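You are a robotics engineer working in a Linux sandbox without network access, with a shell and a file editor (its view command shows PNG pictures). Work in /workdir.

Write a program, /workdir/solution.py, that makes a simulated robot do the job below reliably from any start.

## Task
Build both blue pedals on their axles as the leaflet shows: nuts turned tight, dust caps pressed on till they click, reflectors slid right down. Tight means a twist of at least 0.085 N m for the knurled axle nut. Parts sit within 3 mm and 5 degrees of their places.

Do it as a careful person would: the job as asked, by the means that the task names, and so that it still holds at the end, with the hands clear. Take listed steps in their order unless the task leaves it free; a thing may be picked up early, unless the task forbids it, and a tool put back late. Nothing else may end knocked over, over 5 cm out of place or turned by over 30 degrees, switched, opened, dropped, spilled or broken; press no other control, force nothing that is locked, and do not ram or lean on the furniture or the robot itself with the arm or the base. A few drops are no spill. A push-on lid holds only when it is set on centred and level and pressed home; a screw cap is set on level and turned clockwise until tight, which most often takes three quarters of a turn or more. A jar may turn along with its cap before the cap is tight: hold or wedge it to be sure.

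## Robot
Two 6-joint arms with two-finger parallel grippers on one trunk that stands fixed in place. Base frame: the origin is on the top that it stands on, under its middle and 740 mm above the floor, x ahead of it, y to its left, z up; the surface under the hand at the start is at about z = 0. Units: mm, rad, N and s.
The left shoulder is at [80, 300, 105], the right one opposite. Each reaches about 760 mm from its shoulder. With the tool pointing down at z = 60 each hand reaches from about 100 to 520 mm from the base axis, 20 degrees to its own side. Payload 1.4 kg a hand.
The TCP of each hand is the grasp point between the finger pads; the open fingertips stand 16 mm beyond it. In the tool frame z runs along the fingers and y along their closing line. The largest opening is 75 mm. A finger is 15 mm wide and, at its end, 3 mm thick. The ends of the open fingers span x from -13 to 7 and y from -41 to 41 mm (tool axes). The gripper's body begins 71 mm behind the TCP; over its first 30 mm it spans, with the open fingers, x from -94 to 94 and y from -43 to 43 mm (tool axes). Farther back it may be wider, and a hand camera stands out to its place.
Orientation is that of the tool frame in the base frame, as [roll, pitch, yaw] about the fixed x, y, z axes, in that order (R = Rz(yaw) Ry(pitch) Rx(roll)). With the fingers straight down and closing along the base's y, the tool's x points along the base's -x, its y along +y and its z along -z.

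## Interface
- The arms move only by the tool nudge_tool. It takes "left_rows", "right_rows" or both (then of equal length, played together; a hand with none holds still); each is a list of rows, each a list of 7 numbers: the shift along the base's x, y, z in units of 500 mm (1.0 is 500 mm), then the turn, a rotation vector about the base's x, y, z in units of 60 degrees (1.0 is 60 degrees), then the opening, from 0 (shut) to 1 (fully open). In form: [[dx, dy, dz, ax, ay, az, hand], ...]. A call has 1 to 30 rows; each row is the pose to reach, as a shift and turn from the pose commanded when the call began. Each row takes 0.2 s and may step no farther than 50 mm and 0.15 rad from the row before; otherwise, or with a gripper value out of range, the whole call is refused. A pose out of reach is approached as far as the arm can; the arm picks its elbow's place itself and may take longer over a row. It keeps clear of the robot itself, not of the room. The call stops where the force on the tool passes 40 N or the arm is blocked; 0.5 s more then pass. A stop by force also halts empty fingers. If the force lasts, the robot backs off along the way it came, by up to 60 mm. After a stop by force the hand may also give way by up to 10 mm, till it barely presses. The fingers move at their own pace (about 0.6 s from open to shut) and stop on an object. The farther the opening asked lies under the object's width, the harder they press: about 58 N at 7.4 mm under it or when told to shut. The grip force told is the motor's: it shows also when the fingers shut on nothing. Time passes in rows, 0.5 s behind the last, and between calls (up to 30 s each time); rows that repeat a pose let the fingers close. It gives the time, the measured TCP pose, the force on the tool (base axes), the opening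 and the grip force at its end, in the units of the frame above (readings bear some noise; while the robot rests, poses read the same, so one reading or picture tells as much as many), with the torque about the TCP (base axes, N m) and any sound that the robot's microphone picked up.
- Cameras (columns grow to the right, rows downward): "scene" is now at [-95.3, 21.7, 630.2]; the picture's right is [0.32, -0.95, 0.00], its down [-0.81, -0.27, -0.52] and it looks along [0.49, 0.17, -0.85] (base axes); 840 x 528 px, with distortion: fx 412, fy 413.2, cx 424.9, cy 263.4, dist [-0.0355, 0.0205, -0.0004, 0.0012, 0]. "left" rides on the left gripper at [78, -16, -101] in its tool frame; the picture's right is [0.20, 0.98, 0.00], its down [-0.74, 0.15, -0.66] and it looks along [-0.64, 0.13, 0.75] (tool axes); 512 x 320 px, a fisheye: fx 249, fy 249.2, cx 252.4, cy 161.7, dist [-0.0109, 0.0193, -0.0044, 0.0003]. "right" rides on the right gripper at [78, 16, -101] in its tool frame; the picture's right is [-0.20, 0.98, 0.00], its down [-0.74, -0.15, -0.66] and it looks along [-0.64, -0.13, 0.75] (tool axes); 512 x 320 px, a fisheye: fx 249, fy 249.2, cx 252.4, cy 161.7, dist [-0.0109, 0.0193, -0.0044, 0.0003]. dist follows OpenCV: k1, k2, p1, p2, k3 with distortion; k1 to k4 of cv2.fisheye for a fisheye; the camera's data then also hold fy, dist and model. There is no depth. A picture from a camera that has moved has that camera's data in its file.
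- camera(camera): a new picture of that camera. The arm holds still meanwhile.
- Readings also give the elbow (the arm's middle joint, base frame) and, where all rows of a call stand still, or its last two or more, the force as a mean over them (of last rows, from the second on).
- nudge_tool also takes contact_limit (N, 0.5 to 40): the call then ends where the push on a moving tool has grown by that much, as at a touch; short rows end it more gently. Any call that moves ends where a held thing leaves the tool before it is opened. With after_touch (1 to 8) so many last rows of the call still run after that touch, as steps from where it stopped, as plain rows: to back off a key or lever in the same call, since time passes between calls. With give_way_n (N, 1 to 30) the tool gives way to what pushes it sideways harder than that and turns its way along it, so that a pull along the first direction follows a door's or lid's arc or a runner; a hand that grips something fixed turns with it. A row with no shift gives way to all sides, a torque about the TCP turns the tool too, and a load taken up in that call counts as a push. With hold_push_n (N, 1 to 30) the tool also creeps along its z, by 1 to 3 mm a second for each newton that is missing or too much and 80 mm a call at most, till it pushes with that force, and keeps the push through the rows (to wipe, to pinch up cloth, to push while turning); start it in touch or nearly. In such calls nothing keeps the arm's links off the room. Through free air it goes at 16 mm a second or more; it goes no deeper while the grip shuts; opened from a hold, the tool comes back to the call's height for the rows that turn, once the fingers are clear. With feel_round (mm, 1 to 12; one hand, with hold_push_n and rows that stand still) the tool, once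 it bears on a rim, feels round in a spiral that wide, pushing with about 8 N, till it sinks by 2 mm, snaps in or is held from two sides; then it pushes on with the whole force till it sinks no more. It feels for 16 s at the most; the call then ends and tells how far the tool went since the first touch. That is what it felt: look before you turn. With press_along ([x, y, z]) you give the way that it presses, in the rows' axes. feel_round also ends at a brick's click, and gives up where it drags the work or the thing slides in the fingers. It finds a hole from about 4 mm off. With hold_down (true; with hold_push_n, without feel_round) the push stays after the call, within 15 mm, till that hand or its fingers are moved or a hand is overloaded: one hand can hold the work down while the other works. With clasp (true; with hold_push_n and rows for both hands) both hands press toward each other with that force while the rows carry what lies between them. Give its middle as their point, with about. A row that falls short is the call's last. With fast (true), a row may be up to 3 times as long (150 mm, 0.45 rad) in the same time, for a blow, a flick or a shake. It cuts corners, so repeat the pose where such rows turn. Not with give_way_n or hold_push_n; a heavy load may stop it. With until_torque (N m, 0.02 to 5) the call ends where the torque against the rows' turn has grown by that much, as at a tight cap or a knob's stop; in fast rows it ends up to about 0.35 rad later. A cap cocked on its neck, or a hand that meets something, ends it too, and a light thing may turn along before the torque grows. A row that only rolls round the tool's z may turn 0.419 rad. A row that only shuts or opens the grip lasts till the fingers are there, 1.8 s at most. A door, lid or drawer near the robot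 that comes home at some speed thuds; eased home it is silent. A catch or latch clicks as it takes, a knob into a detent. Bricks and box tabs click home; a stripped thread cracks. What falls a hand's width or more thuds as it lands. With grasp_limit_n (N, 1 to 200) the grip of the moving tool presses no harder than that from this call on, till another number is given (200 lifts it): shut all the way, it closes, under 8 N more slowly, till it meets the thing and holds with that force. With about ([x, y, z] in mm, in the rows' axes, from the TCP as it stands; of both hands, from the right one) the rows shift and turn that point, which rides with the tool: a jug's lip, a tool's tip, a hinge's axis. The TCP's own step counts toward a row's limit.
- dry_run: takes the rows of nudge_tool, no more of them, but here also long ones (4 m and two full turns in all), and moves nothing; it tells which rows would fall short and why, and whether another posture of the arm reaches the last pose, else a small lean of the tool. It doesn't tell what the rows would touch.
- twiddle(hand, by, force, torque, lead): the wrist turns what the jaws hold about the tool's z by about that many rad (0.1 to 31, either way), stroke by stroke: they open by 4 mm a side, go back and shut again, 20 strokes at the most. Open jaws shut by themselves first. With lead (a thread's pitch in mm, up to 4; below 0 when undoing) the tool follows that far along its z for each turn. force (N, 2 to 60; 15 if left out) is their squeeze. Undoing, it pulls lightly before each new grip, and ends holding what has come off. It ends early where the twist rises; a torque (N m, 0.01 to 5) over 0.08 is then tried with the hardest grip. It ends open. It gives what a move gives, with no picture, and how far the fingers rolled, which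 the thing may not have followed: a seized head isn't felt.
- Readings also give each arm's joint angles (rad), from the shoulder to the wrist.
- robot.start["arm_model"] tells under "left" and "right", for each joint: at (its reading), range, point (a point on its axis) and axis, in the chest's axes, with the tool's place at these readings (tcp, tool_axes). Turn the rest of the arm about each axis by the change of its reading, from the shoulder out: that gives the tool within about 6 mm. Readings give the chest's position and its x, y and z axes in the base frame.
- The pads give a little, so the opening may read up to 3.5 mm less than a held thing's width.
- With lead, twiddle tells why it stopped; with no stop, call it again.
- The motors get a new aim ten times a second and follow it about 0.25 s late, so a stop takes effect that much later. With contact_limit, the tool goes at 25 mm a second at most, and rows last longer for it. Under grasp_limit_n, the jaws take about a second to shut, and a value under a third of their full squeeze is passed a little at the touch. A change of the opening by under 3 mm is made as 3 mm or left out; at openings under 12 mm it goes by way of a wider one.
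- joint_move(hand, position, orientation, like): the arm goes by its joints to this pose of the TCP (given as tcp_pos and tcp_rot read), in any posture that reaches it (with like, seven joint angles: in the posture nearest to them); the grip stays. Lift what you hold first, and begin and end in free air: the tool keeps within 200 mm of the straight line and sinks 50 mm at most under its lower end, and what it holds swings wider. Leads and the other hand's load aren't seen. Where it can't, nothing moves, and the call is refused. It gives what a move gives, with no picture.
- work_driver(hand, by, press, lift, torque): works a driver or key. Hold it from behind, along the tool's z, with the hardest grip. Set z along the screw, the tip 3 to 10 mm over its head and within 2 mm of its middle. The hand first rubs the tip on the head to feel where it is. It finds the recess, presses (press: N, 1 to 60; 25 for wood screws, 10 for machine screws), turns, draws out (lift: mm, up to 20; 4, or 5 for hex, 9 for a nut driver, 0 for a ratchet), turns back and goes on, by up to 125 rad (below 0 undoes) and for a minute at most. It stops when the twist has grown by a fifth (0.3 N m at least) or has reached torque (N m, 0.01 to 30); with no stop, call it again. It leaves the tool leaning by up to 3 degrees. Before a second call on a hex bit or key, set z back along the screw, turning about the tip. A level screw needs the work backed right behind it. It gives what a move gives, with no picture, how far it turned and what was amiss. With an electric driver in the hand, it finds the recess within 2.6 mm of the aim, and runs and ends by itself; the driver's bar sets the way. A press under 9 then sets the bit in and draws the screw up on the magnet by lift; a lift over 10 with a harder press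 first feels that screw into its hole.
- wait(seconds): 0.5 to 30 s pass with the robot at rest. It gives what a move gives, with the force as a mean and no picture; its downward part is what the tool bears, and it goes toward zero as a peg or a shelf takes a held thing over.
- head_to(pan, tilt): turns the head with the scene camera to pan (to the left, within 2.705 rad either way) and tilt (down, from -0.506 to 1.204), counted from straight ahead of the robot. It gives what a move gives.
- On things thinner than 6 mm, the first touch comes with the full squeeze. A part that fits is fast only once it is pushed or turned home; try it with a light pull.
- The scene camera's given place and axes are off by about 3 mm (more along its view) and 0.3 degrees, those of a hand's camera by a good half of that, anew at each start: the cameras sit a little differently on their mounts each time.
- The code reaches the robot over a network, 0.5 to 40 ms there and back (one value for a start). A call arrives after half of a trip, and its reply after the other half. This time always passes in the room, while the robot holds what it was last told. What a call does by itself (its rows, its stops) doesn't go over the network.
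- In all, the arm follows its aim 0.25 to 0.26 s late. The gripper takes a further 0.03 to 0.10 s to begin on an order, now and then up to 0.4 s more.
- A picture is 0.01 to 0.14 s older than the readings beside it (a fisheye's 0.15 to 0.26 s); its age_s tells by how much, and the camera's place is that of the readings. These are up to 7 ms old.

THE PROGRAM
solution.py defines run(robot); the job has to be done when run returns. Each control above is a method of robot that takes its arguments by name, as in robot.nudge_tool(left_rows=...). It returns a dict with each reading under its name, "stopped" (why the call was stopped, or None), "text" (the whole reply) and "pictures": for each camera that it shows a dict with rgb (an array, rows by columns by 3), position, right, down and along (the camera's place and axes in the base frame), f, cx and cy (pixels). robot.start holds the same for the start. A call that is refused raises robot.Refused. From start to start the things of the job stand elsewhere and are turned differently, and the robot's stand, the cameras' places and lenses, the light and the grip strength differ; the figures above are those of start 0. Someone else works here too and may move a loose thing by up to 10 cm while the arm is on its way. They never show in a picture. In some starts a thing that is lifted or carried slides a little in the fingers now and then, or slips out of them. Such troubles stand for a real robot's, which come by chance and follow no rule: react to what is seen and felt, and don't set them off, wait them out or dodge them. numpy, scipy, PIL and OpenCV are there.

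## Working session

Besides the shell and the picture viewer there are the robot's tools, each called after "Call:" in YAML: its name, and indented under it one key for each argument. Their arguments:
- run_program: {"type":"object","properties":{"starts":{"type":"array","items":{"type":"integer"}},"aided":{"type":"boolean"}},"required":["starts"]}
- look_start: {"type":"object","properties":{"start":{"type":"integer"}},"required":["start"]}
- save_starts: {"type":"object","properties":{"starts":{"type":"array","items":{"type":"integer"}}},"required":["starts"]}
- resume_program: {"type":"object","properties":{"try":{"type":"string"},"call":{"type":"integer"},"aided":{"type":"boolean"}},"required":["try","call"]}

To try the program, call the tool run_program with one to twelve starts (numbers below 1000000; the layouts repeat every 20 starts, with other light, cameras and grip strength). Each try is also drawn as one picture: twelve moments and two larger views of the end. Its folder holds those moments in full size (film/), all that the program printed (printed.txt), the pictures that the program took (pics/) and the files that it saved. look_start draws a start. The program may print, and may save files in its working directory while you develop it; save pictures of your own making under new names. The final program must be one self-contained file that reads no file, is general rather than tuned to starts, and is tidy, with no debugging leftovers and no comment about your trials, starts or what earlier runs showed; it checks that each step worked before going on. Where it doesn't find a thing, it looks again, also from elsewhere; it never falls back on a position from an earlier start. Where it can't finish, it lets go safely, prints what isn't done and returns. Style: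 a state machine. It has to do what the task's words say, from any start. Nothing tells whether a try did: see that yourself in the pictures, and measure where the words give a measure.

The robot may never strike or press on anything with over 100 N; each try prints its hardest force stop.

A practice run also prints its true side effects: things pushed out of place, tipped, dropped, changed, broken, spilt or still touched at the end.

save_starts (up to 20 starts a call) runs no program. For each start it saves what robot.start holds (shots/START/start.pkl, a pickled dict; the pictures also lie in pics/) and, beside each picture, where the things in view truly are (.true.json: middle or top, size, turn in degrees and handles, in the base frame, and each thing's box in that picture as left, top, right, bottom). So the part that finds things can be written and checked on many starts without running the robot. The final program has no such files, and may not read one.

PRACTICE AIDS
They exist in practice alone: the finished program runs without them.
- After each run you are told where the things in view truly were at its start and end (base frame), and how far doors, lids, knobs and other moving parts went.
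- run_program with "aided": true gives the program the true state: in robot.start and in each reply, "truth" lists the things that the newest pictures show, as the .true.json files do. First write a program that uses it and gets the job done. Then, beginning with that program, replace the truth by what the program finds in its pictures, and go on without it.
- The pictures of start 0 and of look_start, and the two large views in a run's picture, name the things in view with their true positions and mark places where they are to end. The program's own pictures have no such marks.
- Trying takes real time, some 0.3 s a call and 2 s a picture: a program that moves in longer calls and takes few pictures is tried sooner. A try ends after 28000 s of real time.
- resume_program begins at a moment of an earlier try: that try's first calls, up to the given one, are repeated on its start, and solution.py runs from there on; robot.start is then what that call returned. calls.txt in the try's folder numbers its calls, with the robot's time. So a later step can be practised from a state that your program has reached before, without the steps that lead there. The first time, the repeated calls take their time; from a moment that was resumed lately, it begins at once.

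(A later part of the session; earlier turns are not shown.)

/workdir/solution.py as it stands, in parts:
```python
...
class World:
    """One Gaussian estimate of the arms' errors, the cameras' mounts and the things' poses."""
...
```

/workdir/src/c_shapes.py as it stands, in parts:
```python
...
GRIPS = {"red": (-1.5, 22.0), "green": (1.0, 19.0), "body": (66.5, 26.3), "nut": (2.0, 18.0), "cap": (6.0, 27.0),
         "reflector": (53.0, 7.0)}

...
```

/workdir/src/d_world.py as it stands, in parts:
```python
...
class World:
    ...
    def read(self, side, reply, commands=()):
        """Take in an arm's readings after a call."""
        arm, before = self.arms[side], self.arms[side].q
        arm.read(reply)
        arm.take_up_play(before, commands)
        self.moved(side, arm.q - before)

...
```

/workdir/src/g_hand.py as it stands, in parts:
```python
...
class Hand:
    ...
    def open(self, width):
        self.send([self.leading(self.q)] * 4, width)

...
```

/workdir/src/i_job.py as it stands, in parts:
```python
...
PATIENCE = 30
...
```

```bash
cd /workdir; cat src/i_job.py; cat dev/rec.py dev/dry.py dev/sim.py dev/build.sh
```

```text
# ---------------------------------------------------------------- the job

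# In the leaflet's order; kind: heights of its foot where it meets its seat, is let go, and belongs
STEPS = {"red": (AXLE_TOP, 62, COLLAR), "body": (AXLE_TOP, 37, 37), "green": (AXLE_TOP, 114, 112.7),
         "nut": (AXLE_TOP, 126, 120), "cap": (131, 116.5, 115), "reflector": (101, 49, 48.5)}
STOCK = {"body": 2, "jig": 1, "rack": 1, "cap": 2, "nut": 2, "red": 2, "green": 2, "reflector": 4}
OUTLOOKS = ((-25, 290, 210, 15, -25), (-45, 340, 200, 15, 35), (-55, 300, 205, 12, -40))
AIMS = ((0, 0), (0, 0), (0, 1), (0, -1), (1, 0), (-1, 0))
PITCH = 1.0
TIGHT = 0.085
PATIENCE = 30


class Job:
    """The state machine: each state is a method that returns the next one."""

    def __init__(self, robot):
        self.robot, self.world = robot, World(robot.start)
        self.hands = [Hand(robot, self.world, side) for side in SIDES]
        self.hand, self.move, self.origin = self.hands[0], None, None
        self.steps, self.seats = list(STEPS), {}
        self.calibrated = False
        self.tries = self.setbacks = 0

    def run(self):
        state = self.unfold
        while state:
            try:
                state = state()
            except (Trouble, self.robot.Refused) as trouble:
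                print("%s: %s" % (state.__name__, trouble))
                self.setbacks += 1
                state = self.recover if self.setbacks < PATIENCE else None if state == self.finish else self.finish

    # ---- helpers

    def known(self, kind):
        return [thing for thing in self.world.things if thing.kind == kind]

    def loose(self, kind):
        return [thing for thing in self.known(kind) if all(seat.part is not thing for seat in self.seats.get(kind, []))]

    def missing(self):
        """The kinds that the present step lacks."""
        return [kind for kind in ["jig"] + self.steps[:1] if len(self.known(kind)) < STOCK[kind]]

    def seats_for(self, kind):
        if kind not in self.seats:
            carriers, spacing = self.known("jig"), AXLE_SPACING
            if kind == "reflector":
                carriers, spacing = [seat.part for seat in self.seats["body"]], SLOT_SPACING
            self.seats[kind] = [Seat(self.world, kind, carrier, upright(x, 0), STEPS[kind])
                                for carrier in carriers for x in (-spacing, spacing)]
        return self.seats[kind]

    def work_with(self, hand):
        for other in self.hands:
            if other is not hand:
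                self.hand = other
                other.park()
        self.hand = hand

    def head_picture(self, pan):
        self.robot.head_to(pan=pan, tilt=1.0)
        self.robot.wait(seconds=0.5)
        return self.world.picture("scene", self.robot.camera(camera="scene")["pictures"]["scene"])

    def take_stock(self, picture):
        """Find what is not yet known; the rack is taken as full until a hand sees otherwise."""
        world = self.world
        for kind, count in STOCK.items():
            while len(self.known(kind)) < count and (thing := find(world, picture, kind)):
                for part, places in RACK_PLACES.items() if kind == "rack" else ():
                    for x, z in places:
                        world.put(Thing(part, SHAPES[part], None), upright(x, 0, z), [0.4, 0.4, 0.02, 1e-3, 1e-3, 0.02], thing)

    def gripping(self, rise):
        """Pose of the tool on or above the thing to be fetched."""
        move = self.move
        return shifted(level(self.world.pose(move.thing)) @ grip_pose(move.thing.kind, move.first, move.lean), UP * rise)

    def holding(self, height):
        """Pose of the tool that puts the held thing's foot at a height of its seat."""
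        tool = inverse(self.hand.own)
        spin = self.move.last + np.pi / 2 - np.arctan2(tool[1, 1], tool[0, 1])
        if self.move.thing.kind in OBLONG:
            spin = np.round(spin / np.pi) * np.pi
        aim = AIMS[self.tries % len(AIMS)] if height > self.move.seat.entry - 8 else (0, 0)
        return self.move.seat.pose(height) @ upright(*aim, 0, spin) @ tool

    def height(self):
        return self.world.pose(self.move.thing)[2, 3]

    def confirm(self, thing, spread):
        """See a thing with the hand's camera, or strike it out."""
        if self.world.seek(self.hand.look(thing), thing, spread) < 0.42:
            self.world.drop(thing)
            raise Trouble("the " + thing.kind + " is not where it was")

    # ---- getting to know the room

    def unfold(self):
        for self.hand in self.hands:
            self.hand.get_in_step(self.hand.outlook(0, 330, 165, 12))
            self.hand.follow([self.hand.outlook(0, 290, 215, 18), self.hand.outlook(20, 270, 215, 18)])
        return self.survey

    def survey(self):
        """Look over the table from the head."""
        world = self.world
        for self.hand in self.hands:
            self.hand.park()
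        picture = self.head_picture(0.0)
        world.observe(picture, world.things)
        for thing in [thing for thing in world.things if thing.carrier is None and thing.kind in STEPS]:
            if world.seek(picture, thing, on_table(3, 0.1)) < 0.3:
                world.drop(thing)
        world.clutter = clutter_heights(world, picture)
        self.take_stock(picture)
        world.clutter = clutter_heights(world, picture)
        return self.search if self.missing() else self.choose

    def search(self):
        """Look again from other places for what is missing."""
        for pan in (0.5, -0.5):
            if self.missing():
                self.take_stock(self.head_picture(pan))
        for hand, outlook in product(self.hands, OUTLOOKS):
            if self.missing():
                self.work_with(hand)
                hand.travel(hand.outlook(*outlook))
                self.take_stock(hand.look())
        if self.missing():
            raise Trouble("can't find the " + self.missing()[0])
        return self.choose

    def calibrate(self):
        """Learn each arm's errors from views of the known things."""
        for hand, outlook in product(self.hands, OUTLOOKS):
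            self.work_with(hand)
            hand.travel(hand.outlook(*outlook))
            hand.look()
        self.calibrated = True
        return self.choose

    # ---- one part

    def choose(self):
        """Decide what the leaflet asks for next."""
        if not self.calibrated:
            return self.calibrate
        if not self.steps:
            return self.finish
        kind = self.steps[0]
        seats = self.seats_for(kind)
        for seat in seats:
            if seat.part is None and (kind != "cap" or seat.fastened):
                seat.part = next((thing for thing in self.loose(kind) if seat.holds(thing)), None)
            if seat.part and not seat.fastened:
                self.move = Transfer(0, seat.part, seat, *best_turning(self.hands, seat))
                return self.tighten
        empty = [seat for seat in seats if seat.part is None]
        if not empty:
            self.steps.pop(0)
            return self.choose
        if not self.loose(kind):
            return self.survey
        self.move = next_transfer(self.hands, self.loose(kind), empty)
        if np.isinf(self.move.cost):
            self.move = stopover(self.hands, self.move.thing, self.move.seat)
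        return self.approach

    def approach(self):
        """Bring the open fingers just above the thing."""
        hand, thing = self.move.hand, self.move.thing
        tips, width = GRIPS[thing.kind]
        self.work_with(hand)
        hand.travel(hand.joints(self.gripping(thing.shape.height - tips + 25),
                                self.world.joints_for(hand.side, self.gripping(0))), width + FINGER_ROOM)
        self.confirm(thing, on_table(3, 0.1))
        hand.settle(self.gripping(thing.shape.height - tips + 5), 0.7)
        self.confirm(thing, on_table(2, 0.05))
        return self.grasp

    def grasp(self):
        hand, thing = self.hand, self.move.thing
        for _ in range(2):
            hand.glide(self.gripping(0))
            short = hand.pose[2, 3] - self.gripping(0)[2, 3]
            if short < 1.0:
                break
        if short > 2.5:
            raise Trouble("the fingers met something")
        hand.shut(200)
        hand.take(thing)
        hand.watch()
        hand.rise(20)
        hand.watch()
        self.tries = 0
        return self.bring

    def bring(self):
        hand, entry = self.hand, self.move.seat.entry
        hand.travel(hand.joints(self.holding(entry + 15), self.world.joints_for(hand.side, self.holding(entry))))
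        hand.watch()
        return self.align

    def align(self):
        """Hold the thing just over its seat, till the camera sees it in line."""
        hand, entry = self.hand, self.move.seat.entry
        for _ in range(4):
            foot = hand.own[:3, 3]
            hand.settle(self.holding(entry + 4), 0.4, foot)
            hand.watch()
            miss = self.world.pose(hand.held)[:3, 3] - (self.holding(entry + 4) @ hand.own)[:3, 3]
            if np.linalg.norm(miss[:2]) < 0.55:
                break
        return self.insert

    def insert(self):
        """Slide the thing down in stages, pushing a little harder where it catches."""
        seat, self.hand.sounds = self.move.seat, []
        first = max(seat.entry - 7, seat.low)
        for height in np.linspace(first, seat.low, int(np.ceil((first - seat.low) / 22)) + 1):
            for push in (0, 8, 20):
                self.hand.glide(self.holding(height - push), 3)
                if self.height() < height + 3:
                    break
            else:
                raise Trouble("the " + seat.kind + " catches at a height of %.0f mm" % self.height())
        return self.release if seat.kind in ("red", "green") or seat.carrier is None else self.press_home

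    def press_home(self):
        """Press the thing onto its stop; a cap, till it clicks."""
        hand, seat = self.hand, self.move.seat
        for force in range(6, 43, 4) if seat.kind == "cap" else (4, 8):
            clicked = any("snap" in sound or "click" in sound for sound in hand.sounds)
            hand.press(self.holding(self.height()), force)
            if clicked or np.linalg.norm(seat.place_of(hand.held)[:2]) > 3 + force / 8:
                break
        hand.relax()
        if seat.kind == "cap":
            seat.fastened = any("snap" in sound or "click" in sound for sound in hand.sounds)
            if not seat.fastened:
                raise Trouble("the cap has not clicked")
        else:
            hand.watch()
            if self.height() > seat.low + 1.5:
                raise Trouble("the " + seat.kind + " is not down")
        return self.release

    def release(self):
        hand, world, thing, seat = self.hand, self.world, self.move.thing, self.move.seat
        tips, width = GRIPS[thing.kind]
        rest = seat.low if thing.kind == "nut" else seat.home
        rise = max(seat.entry + 13, rest + thing.shape.height + 20) - self.height() - tips
        place = upright(*seat.pose(rest)[:3, 3], yaw_of(world.pose(thing)))
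        hand.open(width + FINGER_ROOM)
        hand.held = None
        world.put(thing, inverse(world.pose(seat.carrier)) @ place, [0.3, 0.3, 1.0, 0.005, 0.005, 0.03], seat.carrier)
        hand.rise(rise)
        return self.check

    def check(self):
        """See where the thing has come to rest."""
        self.confirm(self.move.thing, [0.7, 0.7, 10, 0.03, 0.03, 0.05])
        return self.choose

    # ---- the nut

    def tighten(self):
        """Run the nut down stroke by stroke, till it has twice withstood more than the asked twist."""
        _, nut, seat, hand, lean, first, last = self.move
        world, width = self.world, GRIPS["nut"][1] + 10
        headings = np.linspace(first, last, int((first - last) / 0.09) + 2)
        turns = (first - last) / (2 * np.pi)

        def tool(heading, rise=0.0):
            return seat.pose(self.height() + rise) @ grip_pose("nut", heading, lean)

        def stroke(force=None):
            if force:
                hand.shut(force)
            twist = hand.through([tool(heading) for heading in headings[1:]])[hand.side + "_ft_torque"][2]
            hand.open(width)
            hand.through([tool(heading) for heading in headings[-2::-1]])
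            return twist

        self.work_with(hand)
        hand.travel(hand.joints(tool(first, 22), world.joints_for(hand.side, tool(first))), width)
        self.confirm(nut, [0.3, 0.3, 2, 0, 0, 0])
        hand.settle(tool(first, 13), 0.7)
        hand.glide(tool(first))
        idle, start, firm, at_home = np.mean([stroke() for _ in range(3)]), self.height(), 0, 0
        for count in range(int(((start - seat.home) / PITCH + 3) / turns)):
            if count % 3 == 0:
                world.loosen(nut, [0, 0, 0.5, 0, 0, 0])
                self.confirm(nut, [0.3, 0.3, 2, 0, 0, 0])
                if count * turns > 2 and self.height() > max(start - PITCH, seat.home + 1.5):
                    raise Trouble("the nut does not run down")
            near = self.height() < seat.home + 1.5
            at_home += self.height() < seat.home + 0.8
            firm = firm + 1 if stroke(min(40 + 2 * at_home, 60) if near else 25) - idle > TIGHT + 0.02 else 0
            if firm >= 2 and near:
                seat.fastened = True
                hand.rise(20)
                return self.choose
            if self.height() > seat.home + turns * PITCH and not firm:
                nut.base = shifted(nut.base, -UP * turns * PITCH)
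        raise Trouble("the nut does not get tight")

    # ---- when something goes wrong, and the end

    def recover(self):
        """Get the hand free; then try the seat again, or look where things are now."""
        hand = self.hand
        if hand.held and not hand.grips:
            self.world.drop(hand.held)
            hand.held = None
        if not hand.held:
            hand.open(min(hand.arm.width + FINGER_ROOM, 75) if hand.arm.grip > 5 else hand.arm.opening)
        hand.rise(10)
        if not hand.in_step:
            hand.get_in_step(hand.leading(hand.lifted(hand.q, 10)))
        self.tries += 1
        return self.bring if hand.held else self.survey

    def finish(self):
        """Take both hands clear, and tell what is left."""
        for self.hand in self.hands:
            self.hand.park()
        print("Not done: " + ", ".join(self.steps) if self.steps else "Both pedals are built.")
        return None


def run(robot):
    Job(robot).run()


import pickle, time
np.set_printoptions(precision=1, suppress=True, linewidth=200)
rad = np.radians; deg = np.degrees
PREFIX = None
_print = print
def print(*a, **k):
    if not Recorder.quiet: _print(*a, **k)
class Recorder:
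    quiet = False; me = None
    def __init__(s, robot):
        s.r = robot; s.Refused = getattr(robot, 'Refused', ValueError); Recorder.me = s
        s.prefix = pickle.load(open('/workdir/runs/%s/log.pkl' % PREFIX[0], 'rb'))[:PREFIX[1] + 1] if PREFIX and type(robot).__name__ != 'Replay' else []
        s.start = s.prefix[0][2] if s.prefix else robot.start; s.log = [('start', {}, s.start)]; Recorder.quiet = bool(s.prefix); s.notes = []
    def __getattr__(s, name):
        def f(**k):
            if len(s.log) < len(s.prefix):
                assert s.prefix[len(s.log)][0] == name, ('prefix diverges', len(s.log)); rep = s.prefix[len(s.log)][2]
            else: rep = getattr(s.r, name)(**k)
            s.log.append((name, k, rep)); Recorder.quiet = len(s.log) < len(s.prefix)
            if rep.get('heard') or rep.get('stopped'): note('   !!', rep.get('heard'), rep.get('stopped'))
            return rep
        return f
def note(*a):
    r = Recorder.me; line = '#%d ' % (len(r.log) - 1) + ' '.join(str(v) for v in a); r.notes.append(line)
    if type(r.r).__name__ in ('Replay', 'Dry'): print(line)
NAMES = {'large red bearing': 'red', 'small green bearing': 'green', 'pedal body': 'body', 'pedal reflector': 'reflector', 'knurled axle nut': 'nut', 'pedal dust cap': 'cap'}
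def true_of(w, t):
    T = [u for u in Recorder.me.log[-1][2].get('truth', []) if NAMES.get(u['name']) == t.kind]
    if not T or t not in w.things: return ''
    p = w.pose(t); c = carry(p, (0, 0, {'red': 4, 'green': 3.5, 'body': 39, 'nut': 5.5, 'cap': 10.5, 'reflector': 32}[t.kind]))
    u = min(T, key=lambda u: np.linalg.norm(u['centre'] - c))
    return 'true-est %s tilt %s est %.1f' % (u['centre'] - c, u.get('tilt'), deg(np.arccos(min(1, p[2, 2]))))
def _wrap_state(name):
    f = getattr(Job, name)
    def g(s):
        m = s.move
        note('==', name, '' if m is None or name not in ('approach', 'tighten') else '%s %s cost %.1f lean %.0f %.0f %.0f from %s' % (m.thing.kind, m.hand.side, m.cost, deg(m.lean), deg(m.first), deg(m.last), s.world.pose(m.thing)[:3, 3]))
        try: return f(s)
        except Exception as e: note('   XX', repr(e)); raise
    g.__name__ = name; setattr(Job, name, g)
for _n in 'unfold survey search calibrate approach grasp bring align insert press_home release check tighten recover finish'.split(): _wrap_state(_n)
_seek = World.seek
def seek(w, pic, t, *a, **k):
    b = w.pose(t); m = _seek(w, pic, t, *a, **k); d = difference(w.pose(t), b)
    note('   seek', t.kind, '%.2f' % m, 'at', w.pose(t)[:3, 3], 'moved', d[:3], deg(d[3:]), true_of(w, t))
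    if type(Recorder.me.r).__name__ == 'Replay': Recorder.me.r.seen(w, pic, t.kind)
    return m
World.seek = seek
_glide = Hand.glide
def glide(h, goal, *a):
    r = _glide(h, goal, *a); note('   glide to z %.1f miss' % goal[2, 3], -difference(goal, h.pose)[:3], 'F', r[h.side + '_force'], 'w', h.arm.width); return r
Hand.glide = glide
_press = Hand.press
def press(h, goal, force):
    r = _press(h, goal, force); note('   press', force, h.world.pose(h.held)[:3, 3], 'F', r[h.side + '_force']); return r
Hand.press = press
_open = Hand.open
def hopen(h, width):
    r = Recorder.me.log[-1][2]; note('   open', r.get(h.side + '_ft_torque'), 'grip', h.arm.grip, h.arm.width); return _open(h, width)
Hand.open = hopen
_run = run
def run(robot):
    r = Recorder(robot); t0 = time.time(); c0 = time.process_time()
    try: main(r) if 'main' in globals() else _run(r)
    finally:
        if type(robot).__name__ not in ('Replay', 'Dry'):
            pickle.dump(r.log, open('log.pkl', 'wb')); open('notes.txt', 'w').write('\n'.join(r.notes) + '\n'); print('real %.0f s, cpu %.0f s' % (time.time() - t0, time.process_time() - c0))
World.seek = lambda *a, **k: 0.9
World.observe = lambda w, p, T, least=.45, f=World.observe: f(w, p, T, least) if p.name == 'scene' else {}
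Hand.grips = property(lambda s: s.held is not None)
def _p(h, goal, force): h.sounds.append('snap')
Hand.press = _p
_th = Hand.through
def th(h, poses):
    r = dict(_th(h, poses)); r[h.side + '_ft_torque'] = [0, 0, 0.3 if h.arm.opening == 0 else 0]; r[h.side + '_ft_torque'][2] *= any(t.kind == 'nut' and 100 < h.world.pose(t)[2, 3] < 121 and np.linalg.norm(h.world.pose(t)[:2, 3] - h.pose[:2, 3]) < 30 for t in h.world.things); return r
Hand.through = th
"""A dry robot without contacts or pictures, to catch slips of the pen."""
import sys,pickle,os,numpy as np
g={}; exec(compile(open('/workdir/solution.py').read(),'solution.py','exec'),g); G=type('G',(),g)
S=int(sys.argv[1]) if len(sys.argv)>1 else 0
L=pickle.load(open(f'/workdir/data/s{S}/log.pkl','rb')); R=g['Rotation']
class Dry:
    Refused=ValueError
    def __init__(s):
        s.start=L[0]['rep']; s.A={h:g['Arm'](s.start,h) for h in('left','right')}; s.w={h:75. for h in s.A}
        if g.get('PREFIX'):
            P=pickle.load(open('/workdir/runs/%s/log.pkl'%g['PREFIX'][0],'rb'))
            last=[p[2] for p in P[:g['PREFIX'][1]+1] if 'left_tcp_pos' in p[2]][-1]
            for a in s.A.values(): a.read(last); a.command=a.q.copy()
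    def rep(s):
        r=dict(s.start); r['stopped']=None; r['text']=''
        for h,a in s.A.items():
            T=a.pose(a.q); r[h+'_tcp_pos']=T[:3,3]; r[h+'_tcp_rot']=R.from_matrix(T[:3,:3]).as_euler('xyz'); r[h+'_joint angles']=np.insert(a.q,2,0); r[h+'_width']=s.w[h]
        return r
    def go(s,a,T):
        a.command=a.joints_for(T,a.command); assert a.room(a.command)>=0,('limit',a.command); a.q=np.clip(a.q,a.command+a.SAG-a.friction(a.q),a.command+a.SAG+a.friction(a.q))
    def joint_move(s,hand,position,orientation,like=None):
        s.go(s.A[hand],g['frame'](position,R.from_euler('xyz',orientation).as_matrix())); return s.rep()
    def nudge_tool(s,**k):
        for h,a in s.A.items():
            if h+'_rows' in k:
                M=np.array([[0]*7]+k[h+'_rows']); d=np.diff(M,axis=0); assert len(M)<=31 and np.linalg.norm(d[:,:3],axis=1).max()*500<50 and np.linalg.norm(d[:,3:6],axis=1).max()*1.047<.15
                T=a.pose(a.command)
                for m in M[1:]: s.go(a,g['frame'](T[:3,3]+m[:3]*500,g['turn'](m[3:6]*np.pi/3)@T[:3,:3])); s.w[h]=max(m[6]*75,float(os.environ.get('W',20)))
        return s.rep()
    def camera(s,camera):
        if camera=='scene': return L[9]['rep']
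        p=dict(s.start['pictures'][camera]); p['rgb']=p['rgb']*0+100; return dict(pictures={camera:p})
    def __getattr__(s,n): return lambda *a,**k:s.rep()
os.chdir('/tmp'); g['run'](Dry()); print('dry run ok')
#!/bin/bash
cd /workdir; cat src/[a-z]_*.py dev/rec.py "$@" > solution.py; python3 -c "import ast;ast.parse(open('solution.py').read())"
```

View /workdir/start0/pics/000_scene.png

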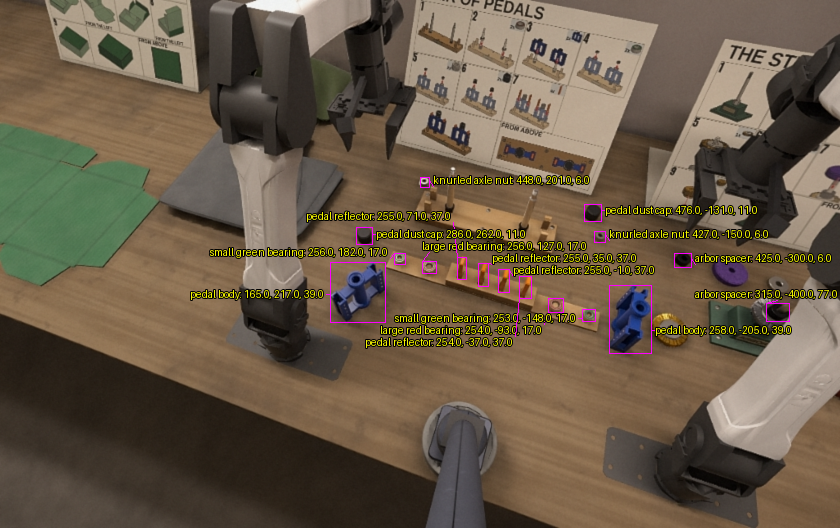

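```bash
cd /workdir; export OMP_NUM_THREADS=1 OPENBLAS_NUM_THREADS=1
sed -i 's/"reflector": (53.0, 7.0)/"reflector": (55.0, 7.0)/' src/c_shapes.py
python3 - <<'E'
s=open('/workdir/src/i_job.py').read()
s=s.replace("""        if np.isinf(self.move.cost):
            self.move = stopover""","""        if np.isinf(self.move.cost):
            self.setbacks += 1
            if self.setbacks >= PATIENCE:
                return self.finish
            self.move = stopover""")
open('/workdir/src/i_job.py','w').write(s)
E
dev/build.sh dev/dry.py; time timeout 400 python3 dev/sim.py 0 > /tmp/dry0.txt 2>&1; grep -E "approach|XX|Both|Not done|ok|Error" /tmp/dry0.txt | head -50; tail -3 /tmp/dry0.txt
```

```text
#20 == approach red left cost 1.2 lean 12 -120 -120 from [257.7 129.3  13. ]
#41 == approach red right cost 1.4 lean 18 -45 -45 from [255.3 -90.7  13. ]
#62 == approach body right cost 1.6 lean 30 -60 -60 from [167.4 219.8   0. ]
#86 == approach body left cost 1.8 lean 30 90 -90 from [ 259.1 -202.7   -0. ]
#113 == approach green left cost 1.4 lean 12 -120 -120 from [258.3 184.3  13. ]
#131 == approach green right cost 1.7 lean 18 -45 -30 from [ 254.7 -145.7   13. ]
#150 == approach nut left cost 2.5 lean 12 -15 -120 from [449.8 203.3   0. ]
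#263 == approach nut right cost 2.7 lean 18 30 -45 from [ 428.6 -148.3   -0. ]
#376 == approach cap left cost 1.5 lean 12 -15 -120 from [287.3 264.8  -0. ]
#398 == approach cap right cost 1.7 lean 18 30 -45 from [ 477.1 -128.7   -0. ]
#419 == approach reflector left cost 1.9 lean 12 -90 90 from [256.7  37.3   5. ]
#443 == approach reflector left cost 3.2 lean 18 -90 90 from [256.3   1.3   5. ]
#466 == approach reflector left cost 3.3 lean 24 -90 -90 from [257.1  73.3   5. ]
#489 == approach reflector right cost 3.4 lean 24 -90 -90 from [255.9 -34.7   5. ]
Both pedals are built.
dry run ok
#513 == finish 
Both pedals are built.
dry run ok
real	0m33.626s
user	0m32.973s
sys	0m0.309s
```

```bash
cd /workdir; dev/build.sh && grep -c "World.seek = lambda" solution.py; wc -l solution.py
```

```text
0
1730 solution.py
```

Call:
run_program:
  starts: [0,1]
  aided: true

```text
start 0: the program crashed; ended at 411 s after 186 calls; force stops 0; side effects: none; picture: runs/017_start0/film.png
truly, at the start (base frame, mm): large red bearing middle [256.0, 127.0, 17.0], turned -90.0 degrees; pedal body middle [165.0, 217.0, 39.0], turned 153.0 degrees; small green bearing middle [256.0, 182.0, 17.0], turned -90.0 degrees; pedal reflector middle [255.0, 71.0, 37.0], turned -90.0 degrees; pedal reflector middle [255.0, 35.0, 37.0], turned -90.0 degrees; large red bearing middle [254.0, -93.0, 17.0], turned -90.0 degrees; pedal body middle [258.0, -205.0, 39.0], turned 177.0 degrees; small green bearing middle [253.0, -148.0, 17.0], turned -90.0 degrees; pedal reflector middle [255.0, -1.0, 37.0], turned -90.0 degrees; pedal reflector middle [254.0, -37.0, 37.0], turned -90.0 degrees; knurled axle nut middle [448.0, 201.0, 6.0], turned 96.0 degrees; pedal dust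 cap middle [286.0, 262.0, 11.0], turned 53.0 degrees; knurled axle nut middle [427.0, -150.0, 6.0], turned 131.0 degrees; pedal dust cap middle [476.0, -131.0, 11.0], turned 128.0 degrees; arbor spacer middle [425.0, -300.0, 6.0], turned -90.0 degrees; arbor spacer middle [315.0, -400.0, 77.0], turned -90.0 degrees
truly, at the end (base frame, mm): pedal body middle [385.0, -10.0, 76.0], turned 90.0 degrees; small green bearing middle [256.0, 182.0, 17.0], turned -90.0 degrees; pedal reflector middle [255.0, 71.0, 37.0], turned -90.0 degrees; pedal reflector middle [255.0, 35.0, 37.0], turned -90.0 degrees; pedal body middle [385.0, 130.0, 76.0], turned -90.0 degrees; small green bearing middle [254.0, -148.0, 17.0], turned -90.0 degrees; pedal reflector middle [255.0, -1.0, 37.0], turned -90.0 degrees; pedal reflector middle [254.0, -37.0, 37.0], turned -90.0 degrees; pedal dust cap middle [286.0, 262.0, 11.0], turned 53.0 degrees; knurled axle nut middle [427.0, -150.0, 6.0], turned 131.0 degrees; pedal dust cap middle [476.0, -131.0, 11.0], turned 128.0 degrees; arbor spacer middle [315.0, -400.0, 77.0], turned -90.0 degrees; steel wire wheel middle [315.0, -400.0, 65.0], turned -90.0 degrees; arbor flange middle [315.0, -400.0, 55.0], turned -90.0 degrees; pedal parts board middle [255.0, 17.0, 12.0], turned -90.0 degrees; stripping disc middle [425.0, -380.0, 7.0], turned -90.0 degrees
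real 390 s, cpu 26 s
Traceback (most recent call last):
  File "solution.py", line 1727, in run
    try: main(r) if 'main' in globals() else _run(r)
                                             ~~~~^^^
  File "solution.py", line 1661, in run
    Job(robot).run()
    ~~~~~~~~~~~~~~^^
  File "solution.py", line 1350, in run
    state = state()
  File "solution.py", line 1701, in g
    try: return f(s)
                ~^^^
  File "solution.py", line 1506, in approach
    self.confirm(thing, on_table(2, 0.05))
    ~~~~~~~~~~~~^^^^^^^^^^^^^^^^^^^^^^^^^^
  File "solution.py", line 1417, in confirm
    if self.world.seek(self.hand.look(thing), thing, spread) < 0.42:
                       ~~~~~~~~~~~~~~^^^^^^^
  File "solution.py", line 1172, in look
    self.world.observe(picture, things + self.world.fingers[self.side])
    ~~~~~~~~~~~~~~~~~~^^^^^^^^^^^^^^^^^^^^^^^^^^^^^^^^^^^^^^^^^^^^^^^^^
  File "solution.py", line 786, in observe
    x, covariance, _, _ = self.fit(picture, good)
                          ~~~~~~~~^^^^^^^^^^^^^^^
  File "solution.py", line 764, in fit
    z = self.search(picture, edges, pixels, inward, slopes @ root)
  File "solution.py", line 717, in search
    _, sizes, modes = np.linalg.svd((slopes * np.sqrt(share)[:, None, None]).reshape(-1, slopes.shape[2]),
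                      ~~~~~~~~~~~~~^^^^^^^^^^^^^^^^^^^^^^^^^^^^^^^^^^^^^^^^^^^^^^^^^^^^^^^^^^^^^^^^^^^^^^^
numpy.linalg.LinAlgError: SVD did not converge

start 1: the program crashed; ended at 318 s after 145 calls; force stops 0; side effects: pd body is still touched; picture: runs/017_start1/film.png
truly, at the start (base frame, mm): large red bearing middle [271.0, 241.0, 17.0], turned -84.0 degrees; pedal body middle [163.0, 111.0, 39.0], turned 89.0 degrees; small green bearing middle [265.0, 296.0, 17.0], turned -84.0 degrees; pedal reflector middle [277.0, 185.0, 37.0], turned -84.0 degrees; pedal reflector middle [280.0, 150.0, 37.0], turned -84.0 degrees; large red bearing middle [294.0, 22.0, 17.0], turned -84.0 degrees; pedal body middle [438.0, -101.0, 39.0], turned -144.0 degrees; small green bearing middle [300.0, -32.0, 17.0], turned -84.0 degrees; pedal reflector middle [284.0, 114.0, 37.0], turned -84.0 degrees; pedal reflector middle [288.0, 78.0, 37.0], turned -84.0 degrees; knurled axle nut middle [451.0, 222.0, 6.0], turned -172.0 degrees; pedal dust cap middle [542.0, 293.0, 11.0], turned 55.0 degrees; knurled axle nut middle [312.0, -100.0, 6.0], turned 65.0 degrees; pedal dust cap middle [255.0, -91.0, 11.0], turned 18.0 degrees; arbor spacer middle [425.0, -300.0, 6.0], turned -90.0 degrees; arbor spacer middle [315.0, -400.0, 77.0], turned -90.0 degrees
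truly, at the end (base frame, mm): pedal body middle [385.0, 130.0, 76.0], turned 90.0 degrees; small green bearing middle [265.0, 296.0, 17.0], turned -84.0 degrees; pedal reflector middle [276.0, 185.0, 37.0], turned -84.0 degrees; pedal reflector middle [280.0, 150.0, 37.0], turned -84.0 degrees; large red bearing middle [385.0, -10.0, 38.0], turned -105.0 degrees; pedal body middle [385.0, -10.0, 170.0], turned -91.0 degrees; small green bearing middle [300.0, -32.0, 17.0], turned -84.0 degrees; pedal reflector middle [284.0, 114.0, 37.0], turned -84.0 degrees; pedal reflector middle [288.0, 78.0, 37.0], turned -84.0 degrees; knurled axle nut middle [451.0, 222.0, 6.0], turned -172.0 degrees; pedal dust cap middle [542.0, 293.0, 11.0], turned 55.0 degrees; knurled axle nut middle [312.0, -100.0, 6.0], turned 65.0 degrees; pedal dust cap middle [255.0, -91.0, 11.0], turned 18.0 degrees; folded grey shorts middle [356.0, 510.0, 24.0], turned -89.0 degrees; folded grey shorts middle [362.0, 516.0, 8.0], turned -91.0 degrees; pedal leaflet middle [619.0, 19.0, 133.0], turned -87.0 degrees
real 317 s, cpu 24 s
Traceback (most recent call last):
  File "solution.py", line 1727, in run
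    try: main(r) if 'main' in globals() else _run(r)
                                             ~~~~^^^
  File "solution.py", line 1661, in run
    Job(robot).run()
    ~~~~~~~~~~~~~~^^
  File "solution.py", line 1350, in run
    state = state()
  File "solution.py", line 1701, in g
    try: return f(s)
                ~^^^
  File "solution.py", line 1538, in align
    hand.watch()
    ~~~~~~~~~~^^
  File "solution.py", line 1179, in watch
    picture = self.look(self.held)
  File "solution.py", line 1172, in look
    self.world.observe(picture, things + self.world.fingers[self.side])
    ~~~~~~~~~~~~~~~~~~^^^^^^^^^^^^^^^^^^^^^^^^^^^^^^^^^^^^^^^^^^^^^^^^^
  File "solution.py", line 786, in observe
    x, covariance, _, _ = self.fit(picture, good)
                          ~~~~~~~~^^^^^^^^^^^^^^^
  File "solution.py", line 764, in fit
    z = self.search(picture, edges, pixels, inward, slopes @ root)
  File "solution.py", line 717, in search
    _, sizes, modes = np.linalg.svd((slopes * np.sqrt(share)[:, None, None]).reshape(-1, slopes.shape[2]),
                      ~~~~~~~~~~~~~^^^^^^^^^^^^^^^^^^^^^^^^^^^^^^^^^^^^^^^^^^^^^^^^^^^^^^^^^^^^^^^^^^^^^^^
numpy.linalg.LinAlgError: SVD did not converge
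```

```bash
cd /workdir; cat runs/017_start0/notes.txt | cut -c1-190; cat dev/replay.py
```

```text
#0 == unfold 
#4 == survey 
#7 == calibrate 
#20 == approach red left cost 1.1 lean 12 -150 -120 from [254.5 -92.1  13. ]
#24    seek red 0.76 at [254.5 -92.1  13. ] moved [ 0.  0. -0.] [-0. -0. -0.] true-est [-0.5 -0.9 -0. ] tilt 0 est 0.0
#29    seek red 0.77 at [254.5 -92.1  13. ] moved [-0.  0.  0.] [-0. -0. -0.] true-est [-0.5 -0.9 -0. ] tilt 0 est 0.0
#29 == grasp 
#30    glide to z 28.6 miss [ 0.1  0.8 -0.8] F [0.2, -0.3, 1.5] w 35.8
#32    seek red 0.67 at [255.  -91.7  13.1] moved [-0.1  0.2 -0.1] [-0. -0.  0.] true-est [ 0.  -0.3 -0.1] tilt 0 est 0.1
#34    seek red 0.47 at [254.2 -90.5  32.5] moved [-0.  0.  0.] [0. 0. 0.] true-est [-0.2 -0.5 -0.5] tilt 0 est 0.2
#34 == bring 
#36    seek red 0.33 at [384.6 131.2 145.6] moved [0. 0. 0.] [0. 0. 0.] true-est [-0.5 -1.2 -0.6] tilt 0 est 0.2
#36 == align 
#42    seek red 0.32 at [385.9 131.1 132.3] moved [0. 0. 0.] [0. 0. 0.] true-est [ 0.1 -1.1 -0.3] tilt 0 est 0.2
#42 == insert 
#43    glide to z 135.4 miss [ 0.7  0.3 -0.7] F [5.3, -3.9, 2.4] w 20.8
#44    glide to z 115.8 miss [0.4 0.8 0.7] F [5.4, -3.3, 1.9] w 20.8
#45    glide to z 96.1 miss [ 0.2  0.5 -0.1] F [3.9, -0.4, 2.7] w 20.8
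#46    glide to z 76.4 miss [0.1 0.8 0.7] F [-0.4, 0.3, 2.2] w 20.8
#46 == release 
#46    open [0.02, 0.1, -0.04] grip 58.3 20.8
#48 == check 
#49    seek red 0.92 at [385.3 130.8  34.2] moved [-0.  -0.1  0.2] [ 0. -0.  0.] true-est [-0.3 -0.8 -0.2] tilt 0 est 0.0
#49 == approach red right cost 1.3 lean 18 -15 -45 from [256.3 128.2  13. ]
#53    seek red 0.75 at [256.4 128.3  13. ] moved [0.1 0.1 0. ] [ 0. -0.  0.] true-est [-0.4 -1.3 -0. ] tilt 0 est 0.0
#57    seek red 0.83 at [256.4 128.3  13. ] moved [0. 0. 0.] [ 0. -0.  0.] true-est [-0.4 -1.3 -0. ] tilt 0 est 0.0
#57 == grasp 
#58    glide to z 28.9 miss [ 0.5 -0.3  0.1] F [0.4, 0.5, 2.4] w 35.8
#60    seek red 0.75 at [257.  128.1  13.2] moved [-0.  -0.3 -0.1] [ 0.1 -0.   0. ] true-est [-1.  -1.1 -0.2] tilt 0 est 0.1
#62    seek red 0.70 at [256.3 126.8  33. ] moved [-0.  -0.1  0. ] [ 0.2 -0.   0. ] true-est [-0.3 -0.8 -0. ] tilt 0 est 0.2
#62 == bring 
#64    seek red 0.49 at [388.5 -13.4 144.2] moved [-0. -0.  0.] [ 0.1 -0.1 -0. ] true-est [-0.5 -0.6 -0.2] tilt 0 est 0.5
#64 == align 
#71    seek red 0.52 at [385.   -8.  132.5] moved [-0. -0.  0.] [ 0.1 -0.1 -0. ] true-est [ 0.  -1.  -0.5] tilt 0 est 0.1
#74    seek red 0.51 at [385.9  -9.2 132.2] moved [0. 0. 0.] [ 0. -0. -0.] true-est [ 0.1 -0.8 -0.2] tilt 0 est 0.4
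#74 == insert 
#75    glide to z 136.9 miss [-0.1  0.3  1.7] F [6.6, 4.8, 2.5] w 20.2
#76    glide to z 117.2 miss [-0.5  0.   6.7] F [5.2, 3.9, 4.1] w 20.2
#77    glide to z 109.2 miss [-0.2 -0.2 -0.3] F [-0.4, -0.3, 0.9] w 20.2
#78    glide to z 97.5 miss [-0.1 -0.1  2.3] F [4.5, 3.8, 1.0] w 20.2
#79    glide to z 77.9 miss [ 0.  -0.4  1.7] F [1.0, -0.2, 1.4] w 20.2
#79 == release 
#79    open [-0.1, 0.03, -0.05] grip 58.1 20.2
#81 == check 
#82    seek red 0.93 at [385.6  -9.1  34.2] moved [ 0.1 -0.1  0.2] [0. 0. 0.] true-est [-0.6 -0.9 -0.2] tilt 0 est 0.0
#82 == approach body right cost 1.5 lean 30 -60 -60 from [165.8 218.2   0. ]
#85    seek body 0.77 at [165.9 218.2   0. ] moved [ 0. -0.  0.] [ 0. -0. -0.] true-est [-0.9 -1.2 -0. ] tilt 0 est 0.0
#90    seek body 0.78 at [165.9 218.2   0. ] moved [-0. -0.  0.] [-0. -0. -0.] true-est [-0.9 -1.2 -0. ] tilt 0 est 0.0
#90 == grasp 
#91    glide to z 83.9 miss [-0.6  0.4  2.1] F [2.0, 8.8, 2.2] w 40.3
#92    glide to z 83.9 miss [-0.1  0.5 -2. ] F [0.8, 5.6, 2.0] w 40.3
#94    seek body 0.75 at [165.2 217.8   0.1] moved [-0.4 -1.  -0.2] [-0.4  0.3 -1.1] true-est [-0.3 -1.  -0.1] tilt 1 est 0.3
#96    seek body 0.76 at [163.9 212.4  13.9] moved [-0.  -0.1  0. ] [-0.   0.  -0.1] true-est [-0.2 -0.5  0.2] tilt 2 est 1.7
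#96 == bring 
#99    seek body 0.78 at [383.2 -12.9 139.5] moved [-0. -0.  0.] [-0. -0. -0.] true-est [ 0.3 -0.8 -0.5] tilt 1 est 1.3
#99 == align 
#108    seek body 0.74 at [384.9 -10.4 129.6] moved [-0. -0.  0.] [-0. -0.  0.] true-est [-0.1 -0.7 -0.6] tilt 0 est 0.3
#117    seek body 0.76 at [385.7  -9.1 132.1] moved [-0. -0.  0.] [-0. -0. -0.] true-est [ 0.3 -0.8 -0.1] tilt 0 est 0.0
#117 == insert 
#118    glide to z 203.6 miss [ 1.3 -0.5 -1.4] F [5.9, 5.1, 3.4] w 26.2
#119    glide to z 182.6 miss [-0.3  1.   0.3] F [4.9, 4.9, 2.3] w 26.2
#120    glide to z 161.6 miss [ 0.2  0.5 -1.3] F [4.3, 3.9, 1.0] w 26.2
#121    glide to z 140.6 miss [0.3 0.1 0.2] F [3.1, 3.6, 1.4] w 26.2
#122    glide to z 119.6 miss [ 0.5 -0.1  0.4] F [4.5, 3.5, 1.8] w 26.2
#122 == press_home 
#123    press 4 [384.9 -10.2  34.9] F [-0.2, -0.4, 3.8]
#124    press 8 [384.3 -10.6  34. ] F [0.7, 1.4, 11.5]
#127    seek body 0.76 at [384.9  -9.1  37.2] moved [ 0. -0.  0.] [-0. -0. -0.] true-est [-0.  -1.1 -0.2] tilt 0 est 0.3
#127 == release 
#127    open None grip 58.3 26.2
#129 == check 
#130    seek body 0.83 at [385.4  -8.9  37.2] moved [-0.1  0.1  0.2] [-0.2 -0.1  0. ] true-est [-0.3 -1.3 -0.2] tilt 0 est 0.2
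#130 == approach body left cost 1.7 lean 30 90 -90 from [ 258.4 -203.6   -0. ]
#134    seek body 0.76 at [ 258.4 -203.6   -0. ] moved [-0. -0. -0.] [-0.  0.  0.] true-est [-0.4 -1.4  0. ] tilt 0 est 0.0
#139    seek body 0.77 at [ 258.4 -203.6   -0. ] moved [-0.  0. -0.] [-0. -0.  0.] true-est [-0.4 -1.4  0. ] tilt 0 est 0.0
#139 == grasp 
#140    glide to z 83.9 miss [0.4 0.1 1.2] F [4.1, -9.4, 3.1] w 40.6
#141    glide to z 83.9 miss [-0.1  0.7  0.1] F [-3.3, 7.6, -1.9] w 40.6
#143    seek body 0.77 at [ 258.3 -203.5   -0.1] moved [ 0.   0.4 -0.5] [-0.1  0.   0.2] true-est [-0.3 -1.6  0.1] tilt 0 est 0.2
#145    seek body 0.77 at [ 255.7 -197.7   12.3] moved [-0.  0. -0.] [0. 0. 0.] true-est [-0.1 -1.4 -0.3] tilt 2 est 1.4
#145 == bring 
#148    seek body 0.69 at [381.4 131.8 139.7] moved [ 0. -0. -0.] [-0.  0. -0.] true-est [ 0.8 -1.5 -0.6] tilt 1 est 1.2
#148 == align 
#157    seek body 0.70 at [384.4 131.2 132.7] moved [ 0. -0. -0.] [-0.  0. -0.] true-est [ 0.5 -1.2 -0.7] tilt 0 est 0.1
#160    seek body 0.70 at [386.  132.  133.1] moved [ 0. -0. -0.] [-0.  0. -0.] true-est [ 0.  -1.  -0.1] tilt 0 est 0.0
#164    seek body 0.70 at [385.4 131.3 133. ] moved [ 0. -0. -0.] [-0.  0. -0.] true-est [-0.3 -1.3  0. ] tilt 0 est 0.1
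#164 == insert 
#165    glide to z 205.5 miss [ 0.7 -0.3 -0.3] F [4.5, -2.0, 3.3] w 26.2
#166    glide to z 184.5 miss [ 1.   0.  -0.6] F [4.4, -2.7, 1.8] w 26.2
#167    glide to z 163.5 miss [ 0.2 -0.3 -1.7] F [4.7, -2.1, 2.1] w 26.2
#168    glide to z 142.5 miss [ 0.3 -0.1 -0.7] F [3.8, -2.9, 2.4] w 26.2
#169    glide to z 121.5 miss [0.4 0.3 1.7] F [3.3, -3.2, 1.4] w 26.2
#169 == press_home 
#170    press 4 [384.7 132.1  35.5] F [0.4, -0.6, 5.4]
#171    press 8 [383.9 132.2  34.6] F [0.5, -0.7, 14.4]
#174    seek body 0.70 at [385.1 130.6  37. ] moved [ 0. -0. -0.] [ 0. -0.  0.] true-est [-0.3 -0.6 -0. ] tilt 0 est 0.3
#174 == release 
#174    open None grip 57.9 26.2
#176 == check 
#177    seek body 0.76 at [385.2 130.9  37.2] moved [-0.3 -0.2  0.2] [ 0.  -0.1  0. ] true-est [-0.2 -0.9 -0.2] tilt 0 est 0.1
#177 == approach green left cost 1.4 lean 12 -120 -120 from [256.9 183.5  13. ]
#179    seek green 0.80 at [256.9 183.5  13. ] moved [-0.  0. -0.] [-0. -0.  0.] true-est [-0.9 -1.5  0.5] tilt 0 est 0.0
#186    XX LinAlgError('SVD did not converge')
"""replay.py RUN [tags]: runs solution.py (or the run's own) on recorded replies"""
import sys,pickle,os,cv2,numpy as np
sys.path.insert(0,'/workdir/dev'); from sheet import sheet
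run=sys.argv[1]; g={}; exec(compile(open(os.environ.get('SRC',run+'/solution.py')).read(),'solution.py','exec'),g)
src=open('/workdir/dev/lib.py').read(); exec(src[src.index('def overlay'):src.index('NAMES=')],g)
class End(BaseException): pass
class Replay:
    replay=True; Refused=ValueError
    def __init__(s): s.log=pickle.load(open(run+'/log.pkl','rb')); s.start=s.log[0][2]; s.i=0; s.ims={}
    def seen(s,w,pic,tag):
        s.ims[s.i]=(tag,g['overlay'](w,pic,w.things+w.fingers.get(pic.name,[]),3)[::-1,::-1],pic.name)
    def __getattr__(s,n):
        def f(**k):
            s.i+=1
            if s.i>=len(s.log) or s.log[s.i][0]!=n: raise End()
            return s.log[s.i][2]
        return f
r=Replay()
try: g['run'](r)
except End: print('log ends/diverges at',r.i)
os.makedirs('/tmp/ov',exist_ok=True)
for f in os.listdir('/tmp/ov'): os.remove('/tmp/ov/'+f)
for i,(tag,im,n) in r.ims.items(): cv2.imwrite(f'/tmp/ov/{i:03d}_{tag.replace(" ","_")}.png',im)
```

```bash
cd /workdir; cat runs/017_start1/notes.txt | cut -c1-190 | tail -75
```

```text
#34 == bring 
#36    seek red 0.45 at [382.3 126.4 141.4] moved [-0.5  0.2 -0.7] [ 1.6  2.6 -0. ] true-est [ 2.5  1.7 -1.4] tilt 4 est 3.1
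#36 == align 
#42    seek red 0.43 at [383.5 127.7 132.5] moved [-0.2  0.1  0.2] [ 0.2  0.3 -0. ] true-est [ 2.5  1.3 -1.5] tilt 0 est 0.1
#42 == insert 
#43    glide to z 135.8 miss [ 0.3  0.4 -0. ] F [6.1, -2.6, 1.9] w 20.2
#44    glide to z 116.2 miss [-0.4  1.2  1.4] F [5.3, -2.1, 1.7] w 20.2
#45    glide to z 96.5 miss [-0.9  0.9  2.1] F [2.0, -0.7, 1.9] w 20.2
#46    glide to z 76.8 miss [-0.5  1.5 -0.1] F [0.3, 0.4, 1.2] w 20.2
#46 == release 
#46    open [0.0, 0.11, 0.03] grip 50.3 20.2
#48 == check 
#49    seek red 0.92 at [383.4 127.5  33.8] moved [-0.1 -0.  -0.2] [ 0. -0.  0.] true-est [1.6 2.5 0.2] tilt 0 est 0.0
#49 == approach red right cost 1.3 lean 18 -30 -45 from [292.3  20.2  13. ]
#52    seek red 0.72 at [292.2  20.2  13. ] moved [-0.  0.  0.] [ 0. -0. -0.] true-est [1.8 1.8 0. ] tilt 0 est 0.0
#59    seek red 0.70 at [292.2  20.2  13. ] moved [-0.  0.  0.] [ 0. -0. -0.] true-est [1.8 1.8 0. ] tilt 0 est 0.0
#59 == grasp 
#60    glide to z 28.9 miss [-0.9  0.8 -0.4] F [1.1, -0.3, 2.5] w 36.0
#62    seek red 0.72 at [291.3  20.4  13.3] moved [0.1 0.  0.2] [ 0.1 -0.   0. ] true-est [ 2.7  2.6 -0.3] tilt 0 est 0.1
#64    seek red 0.68 at [289.9  18.6  32.7] moved [-0.  -0.1  0. ] [ 0.2 -0.1  0. ] true-est [ 2.1  2.4 -0.7] tilt 1 est 0.2
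#64 == bring 
#66    seek red 0.56 at [384.4 -15.3 141.7] moved [-0.  0.  0.] [ 0.1 -0.1 -0. ] true-est [ 2.6  2.3 -0.7] tilt 1 est 0.2
#66 == align 
#71    seek red 0.60 at [383.3 -13.6 131.5] moved [-0. -0.  0.] [ 0.1 -0.1 -0. ] true-est [ 1.7  2.6 -0.5] tilt 1 est 0.0
#77    seek red 0.62 at [382.5 -12.6 131.1] moved [-0. -0.  0.] [ 0. -0. -0.] true-est [ 2.5  2.6 -0.1] tilt 1 est 0.3
#77 == insert 
#78    glide to z 136.0 miss [ 0.  -0.   0.7] F [6.1, 5.5, 2.9] w 20.8
#79    glide to z 116.3 miss [-0.5  0.1  5.6] F [5.9, 3.9, 4.2] w 20.8
#80    glide to z 108.3 miss [-0.3  0.1 -0.1] F [0.8, 0.1, 2.8] w 20.8
#81    glide to z 96.6 miss [-0.3 -0.3  1.6] F [5.4, 5.1, 2.6] w 20.8
#82    glide to z 77.0 miss [ 0.3 -0.2  1.6] F [2.3, 1.7, 1.2] w 20.8
#82 == release 
#82    open [-0.07, 0.03, 0.0] grip 50.5 20.8
#84 == check 
#85    seek red 0.93 at [383.  -12.6  34.2] moved [ 0.1 -0.2  0.2] [0. 0. 0.] true-est [ 2.   2.6 -0.2] tilt 0 est 0.0
#85 == approach body left cost 1.4 lean 24 -135 -135 from [161.6 109.4   0. ]
#88    seek body 0.72 at [161.6 109.5  -0. ] moved [ 0.   0.1 -0. ] [ 0.  0. -0.] true-est [1.4 1.5 0. ] tilt 0 est 0.0
#91    seek body 0.72 at [161.6 109.5  -0. ] moved [-0.  0. -0.] [ 0. -0.  0.] true-est [1.4 1.5 0. ] tilt 0 est 0.0
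#91 == grasp 
#92    glide to z 84.0 miss [-0.4 -0.6  1.1] F [1.4, 0.7, 2.8] w 40.2
#93    glide to z 84.0 miss [ 0.4 -0.3  1.1] F [-0.7, -3.7, 2.6] w 40.2
#95    seek body 0.75 at [161.7 109.7   0.2] moved [-0.2 -0.   0.2] [-0.1 -0.   0. ] true-est [ 1.5  1.3 -0.2] tilt 0 est 0.2
#97    seek body 0.74 at [159.9 114.4  17.2] moved [ 0.  0. -0.] [ 0. -0. -0.] true-est [ 2.   1.3 -0.2] tilt 1 est 1.1
#97 == bring 
#99    seek body 0.77 at [382.7 132.9 140.3] moved [0. 0. 0.] [ 0. -0. -0.] true-est [ 1.9  1.6 -0.3] tilt 1 est 1.0
#99 == align 
#106    seek body 0.77 at [383.1 128.2 131.8] moved [0. 0. 0.] [ 0. -0. -0.] true-est [ 1.7  1.8 -0.8] tilt 0 est 0.3
#108    seek body 0.78 at [383.3 127.8 132.6] moved [-0.  0.  0.] [ 0. -0. -0.] true-est [ 1.8  2.4 -0.6] tilt 0 est 0.3
#108 == insert 
#109    glide to z 205.9 miss [ 0.6  0.5 -0.8] F [5.7, -2.4, 3.1] w 25.7
#110    glide to z 184.9 miss [0.3 0.2 0.2] F [4.0, -1.4, 2.2] w 25.7
#111    glide to z 163.9 miss [ 0.6  0.1 -0.7] F [4.8, -2.4, 1.6] w 25.7
#112    glide to z 142.9 miss [ 0.5  0.5 -0.3] F [5.2, -3.1, 1.5] w 25.7
#113    glide to z 121.9 miss [-0.3 -0.3  1.4] F [5.4, -1.7, 1.8] w 25.7
#113 == press_home 
#114    press 4 [382.5 128.5  35.9] F [0.9, 0.6, 9.3]
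#115    press 8 [382.1 129.1  35.2] F [-0.5, 1.0, 11.9]
#118    seek body 0.73 at [383.3 127.9  37.3] moved [0. 0. 0.] [-0. -0.  0.] true-est [ 1.6  2.3 -0.3] tilt 0 est 0.4
#118 == release 
#118    open None grip 51.4 25.7
#120 == check 
#121    seek body 0.76 at [383.5 127.6  37.5] moved [-0.   0.1  0.5] [ 0.1 -0.  -0.1] true-est [ 1.5  2.4 -0.5] tilt 0 est 0.1
#121 == approach body right cost 1.6 lean 30 150 -30 from [ 435.4 -103.5   -0. ]
#124    seek body 0.76 at [ 435.4 -103.4   -0. ] moved [-0.  0. -0.] [-0.  0. -0.] true-est [2.6 2.4 0. ] tilt 0 est 0.0
#128    seek body 0.79 at [ 435.4 -103.4   -0. ] moved [-0.  0.  0.] [-0.  0. -0.] true-est [2.6 2.4 0. ] tilt 0 est 0.0
#128 == grasp 
#129    glide to z 83.8 miss [ 0.8 -0.   1.4] F [-0.1, -1.2, 1.8] w 39.8
#130    glide to z 83.8 miss [1.4 0.1 1.5] F [5.4, 2.9, 1.5] w 39.8
#132    seek body 0.76 at [ 435.3 -103.5   -0.1] moved [-0.1  0.  -0.1] [-0.   0.  -0.2] true-est [2.7 2.4 0.1] tilt 0 est 0.1
#134    seek body 0.75 at [ 429.  -107.3   15.1] moved [-0. -0. -0.] [-0.  0.  0.] true-est [ 3.1  2.7 -1.1] tilt 1 est 1.5
#134 == bring 
#136    seek body 0.60 at [380.2 -14.1 137.7] moved [-0.1  0.9 -2.3] [ 0.5  0.2 -1.8] true-est [ 2.3  2.9 -0.7] tilt 1 est 0.8
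#136 == align 
#142    seek body 0.62 at [383.6 -12.6 131.6] moved [ 0.1 -0.1 -0. ] [-0.1 -0.  -0.3] true-est [2.5 2.5 0.4] tilt 1 est 0.2
#145    XX LinAlgError('SVD did not converge')
```

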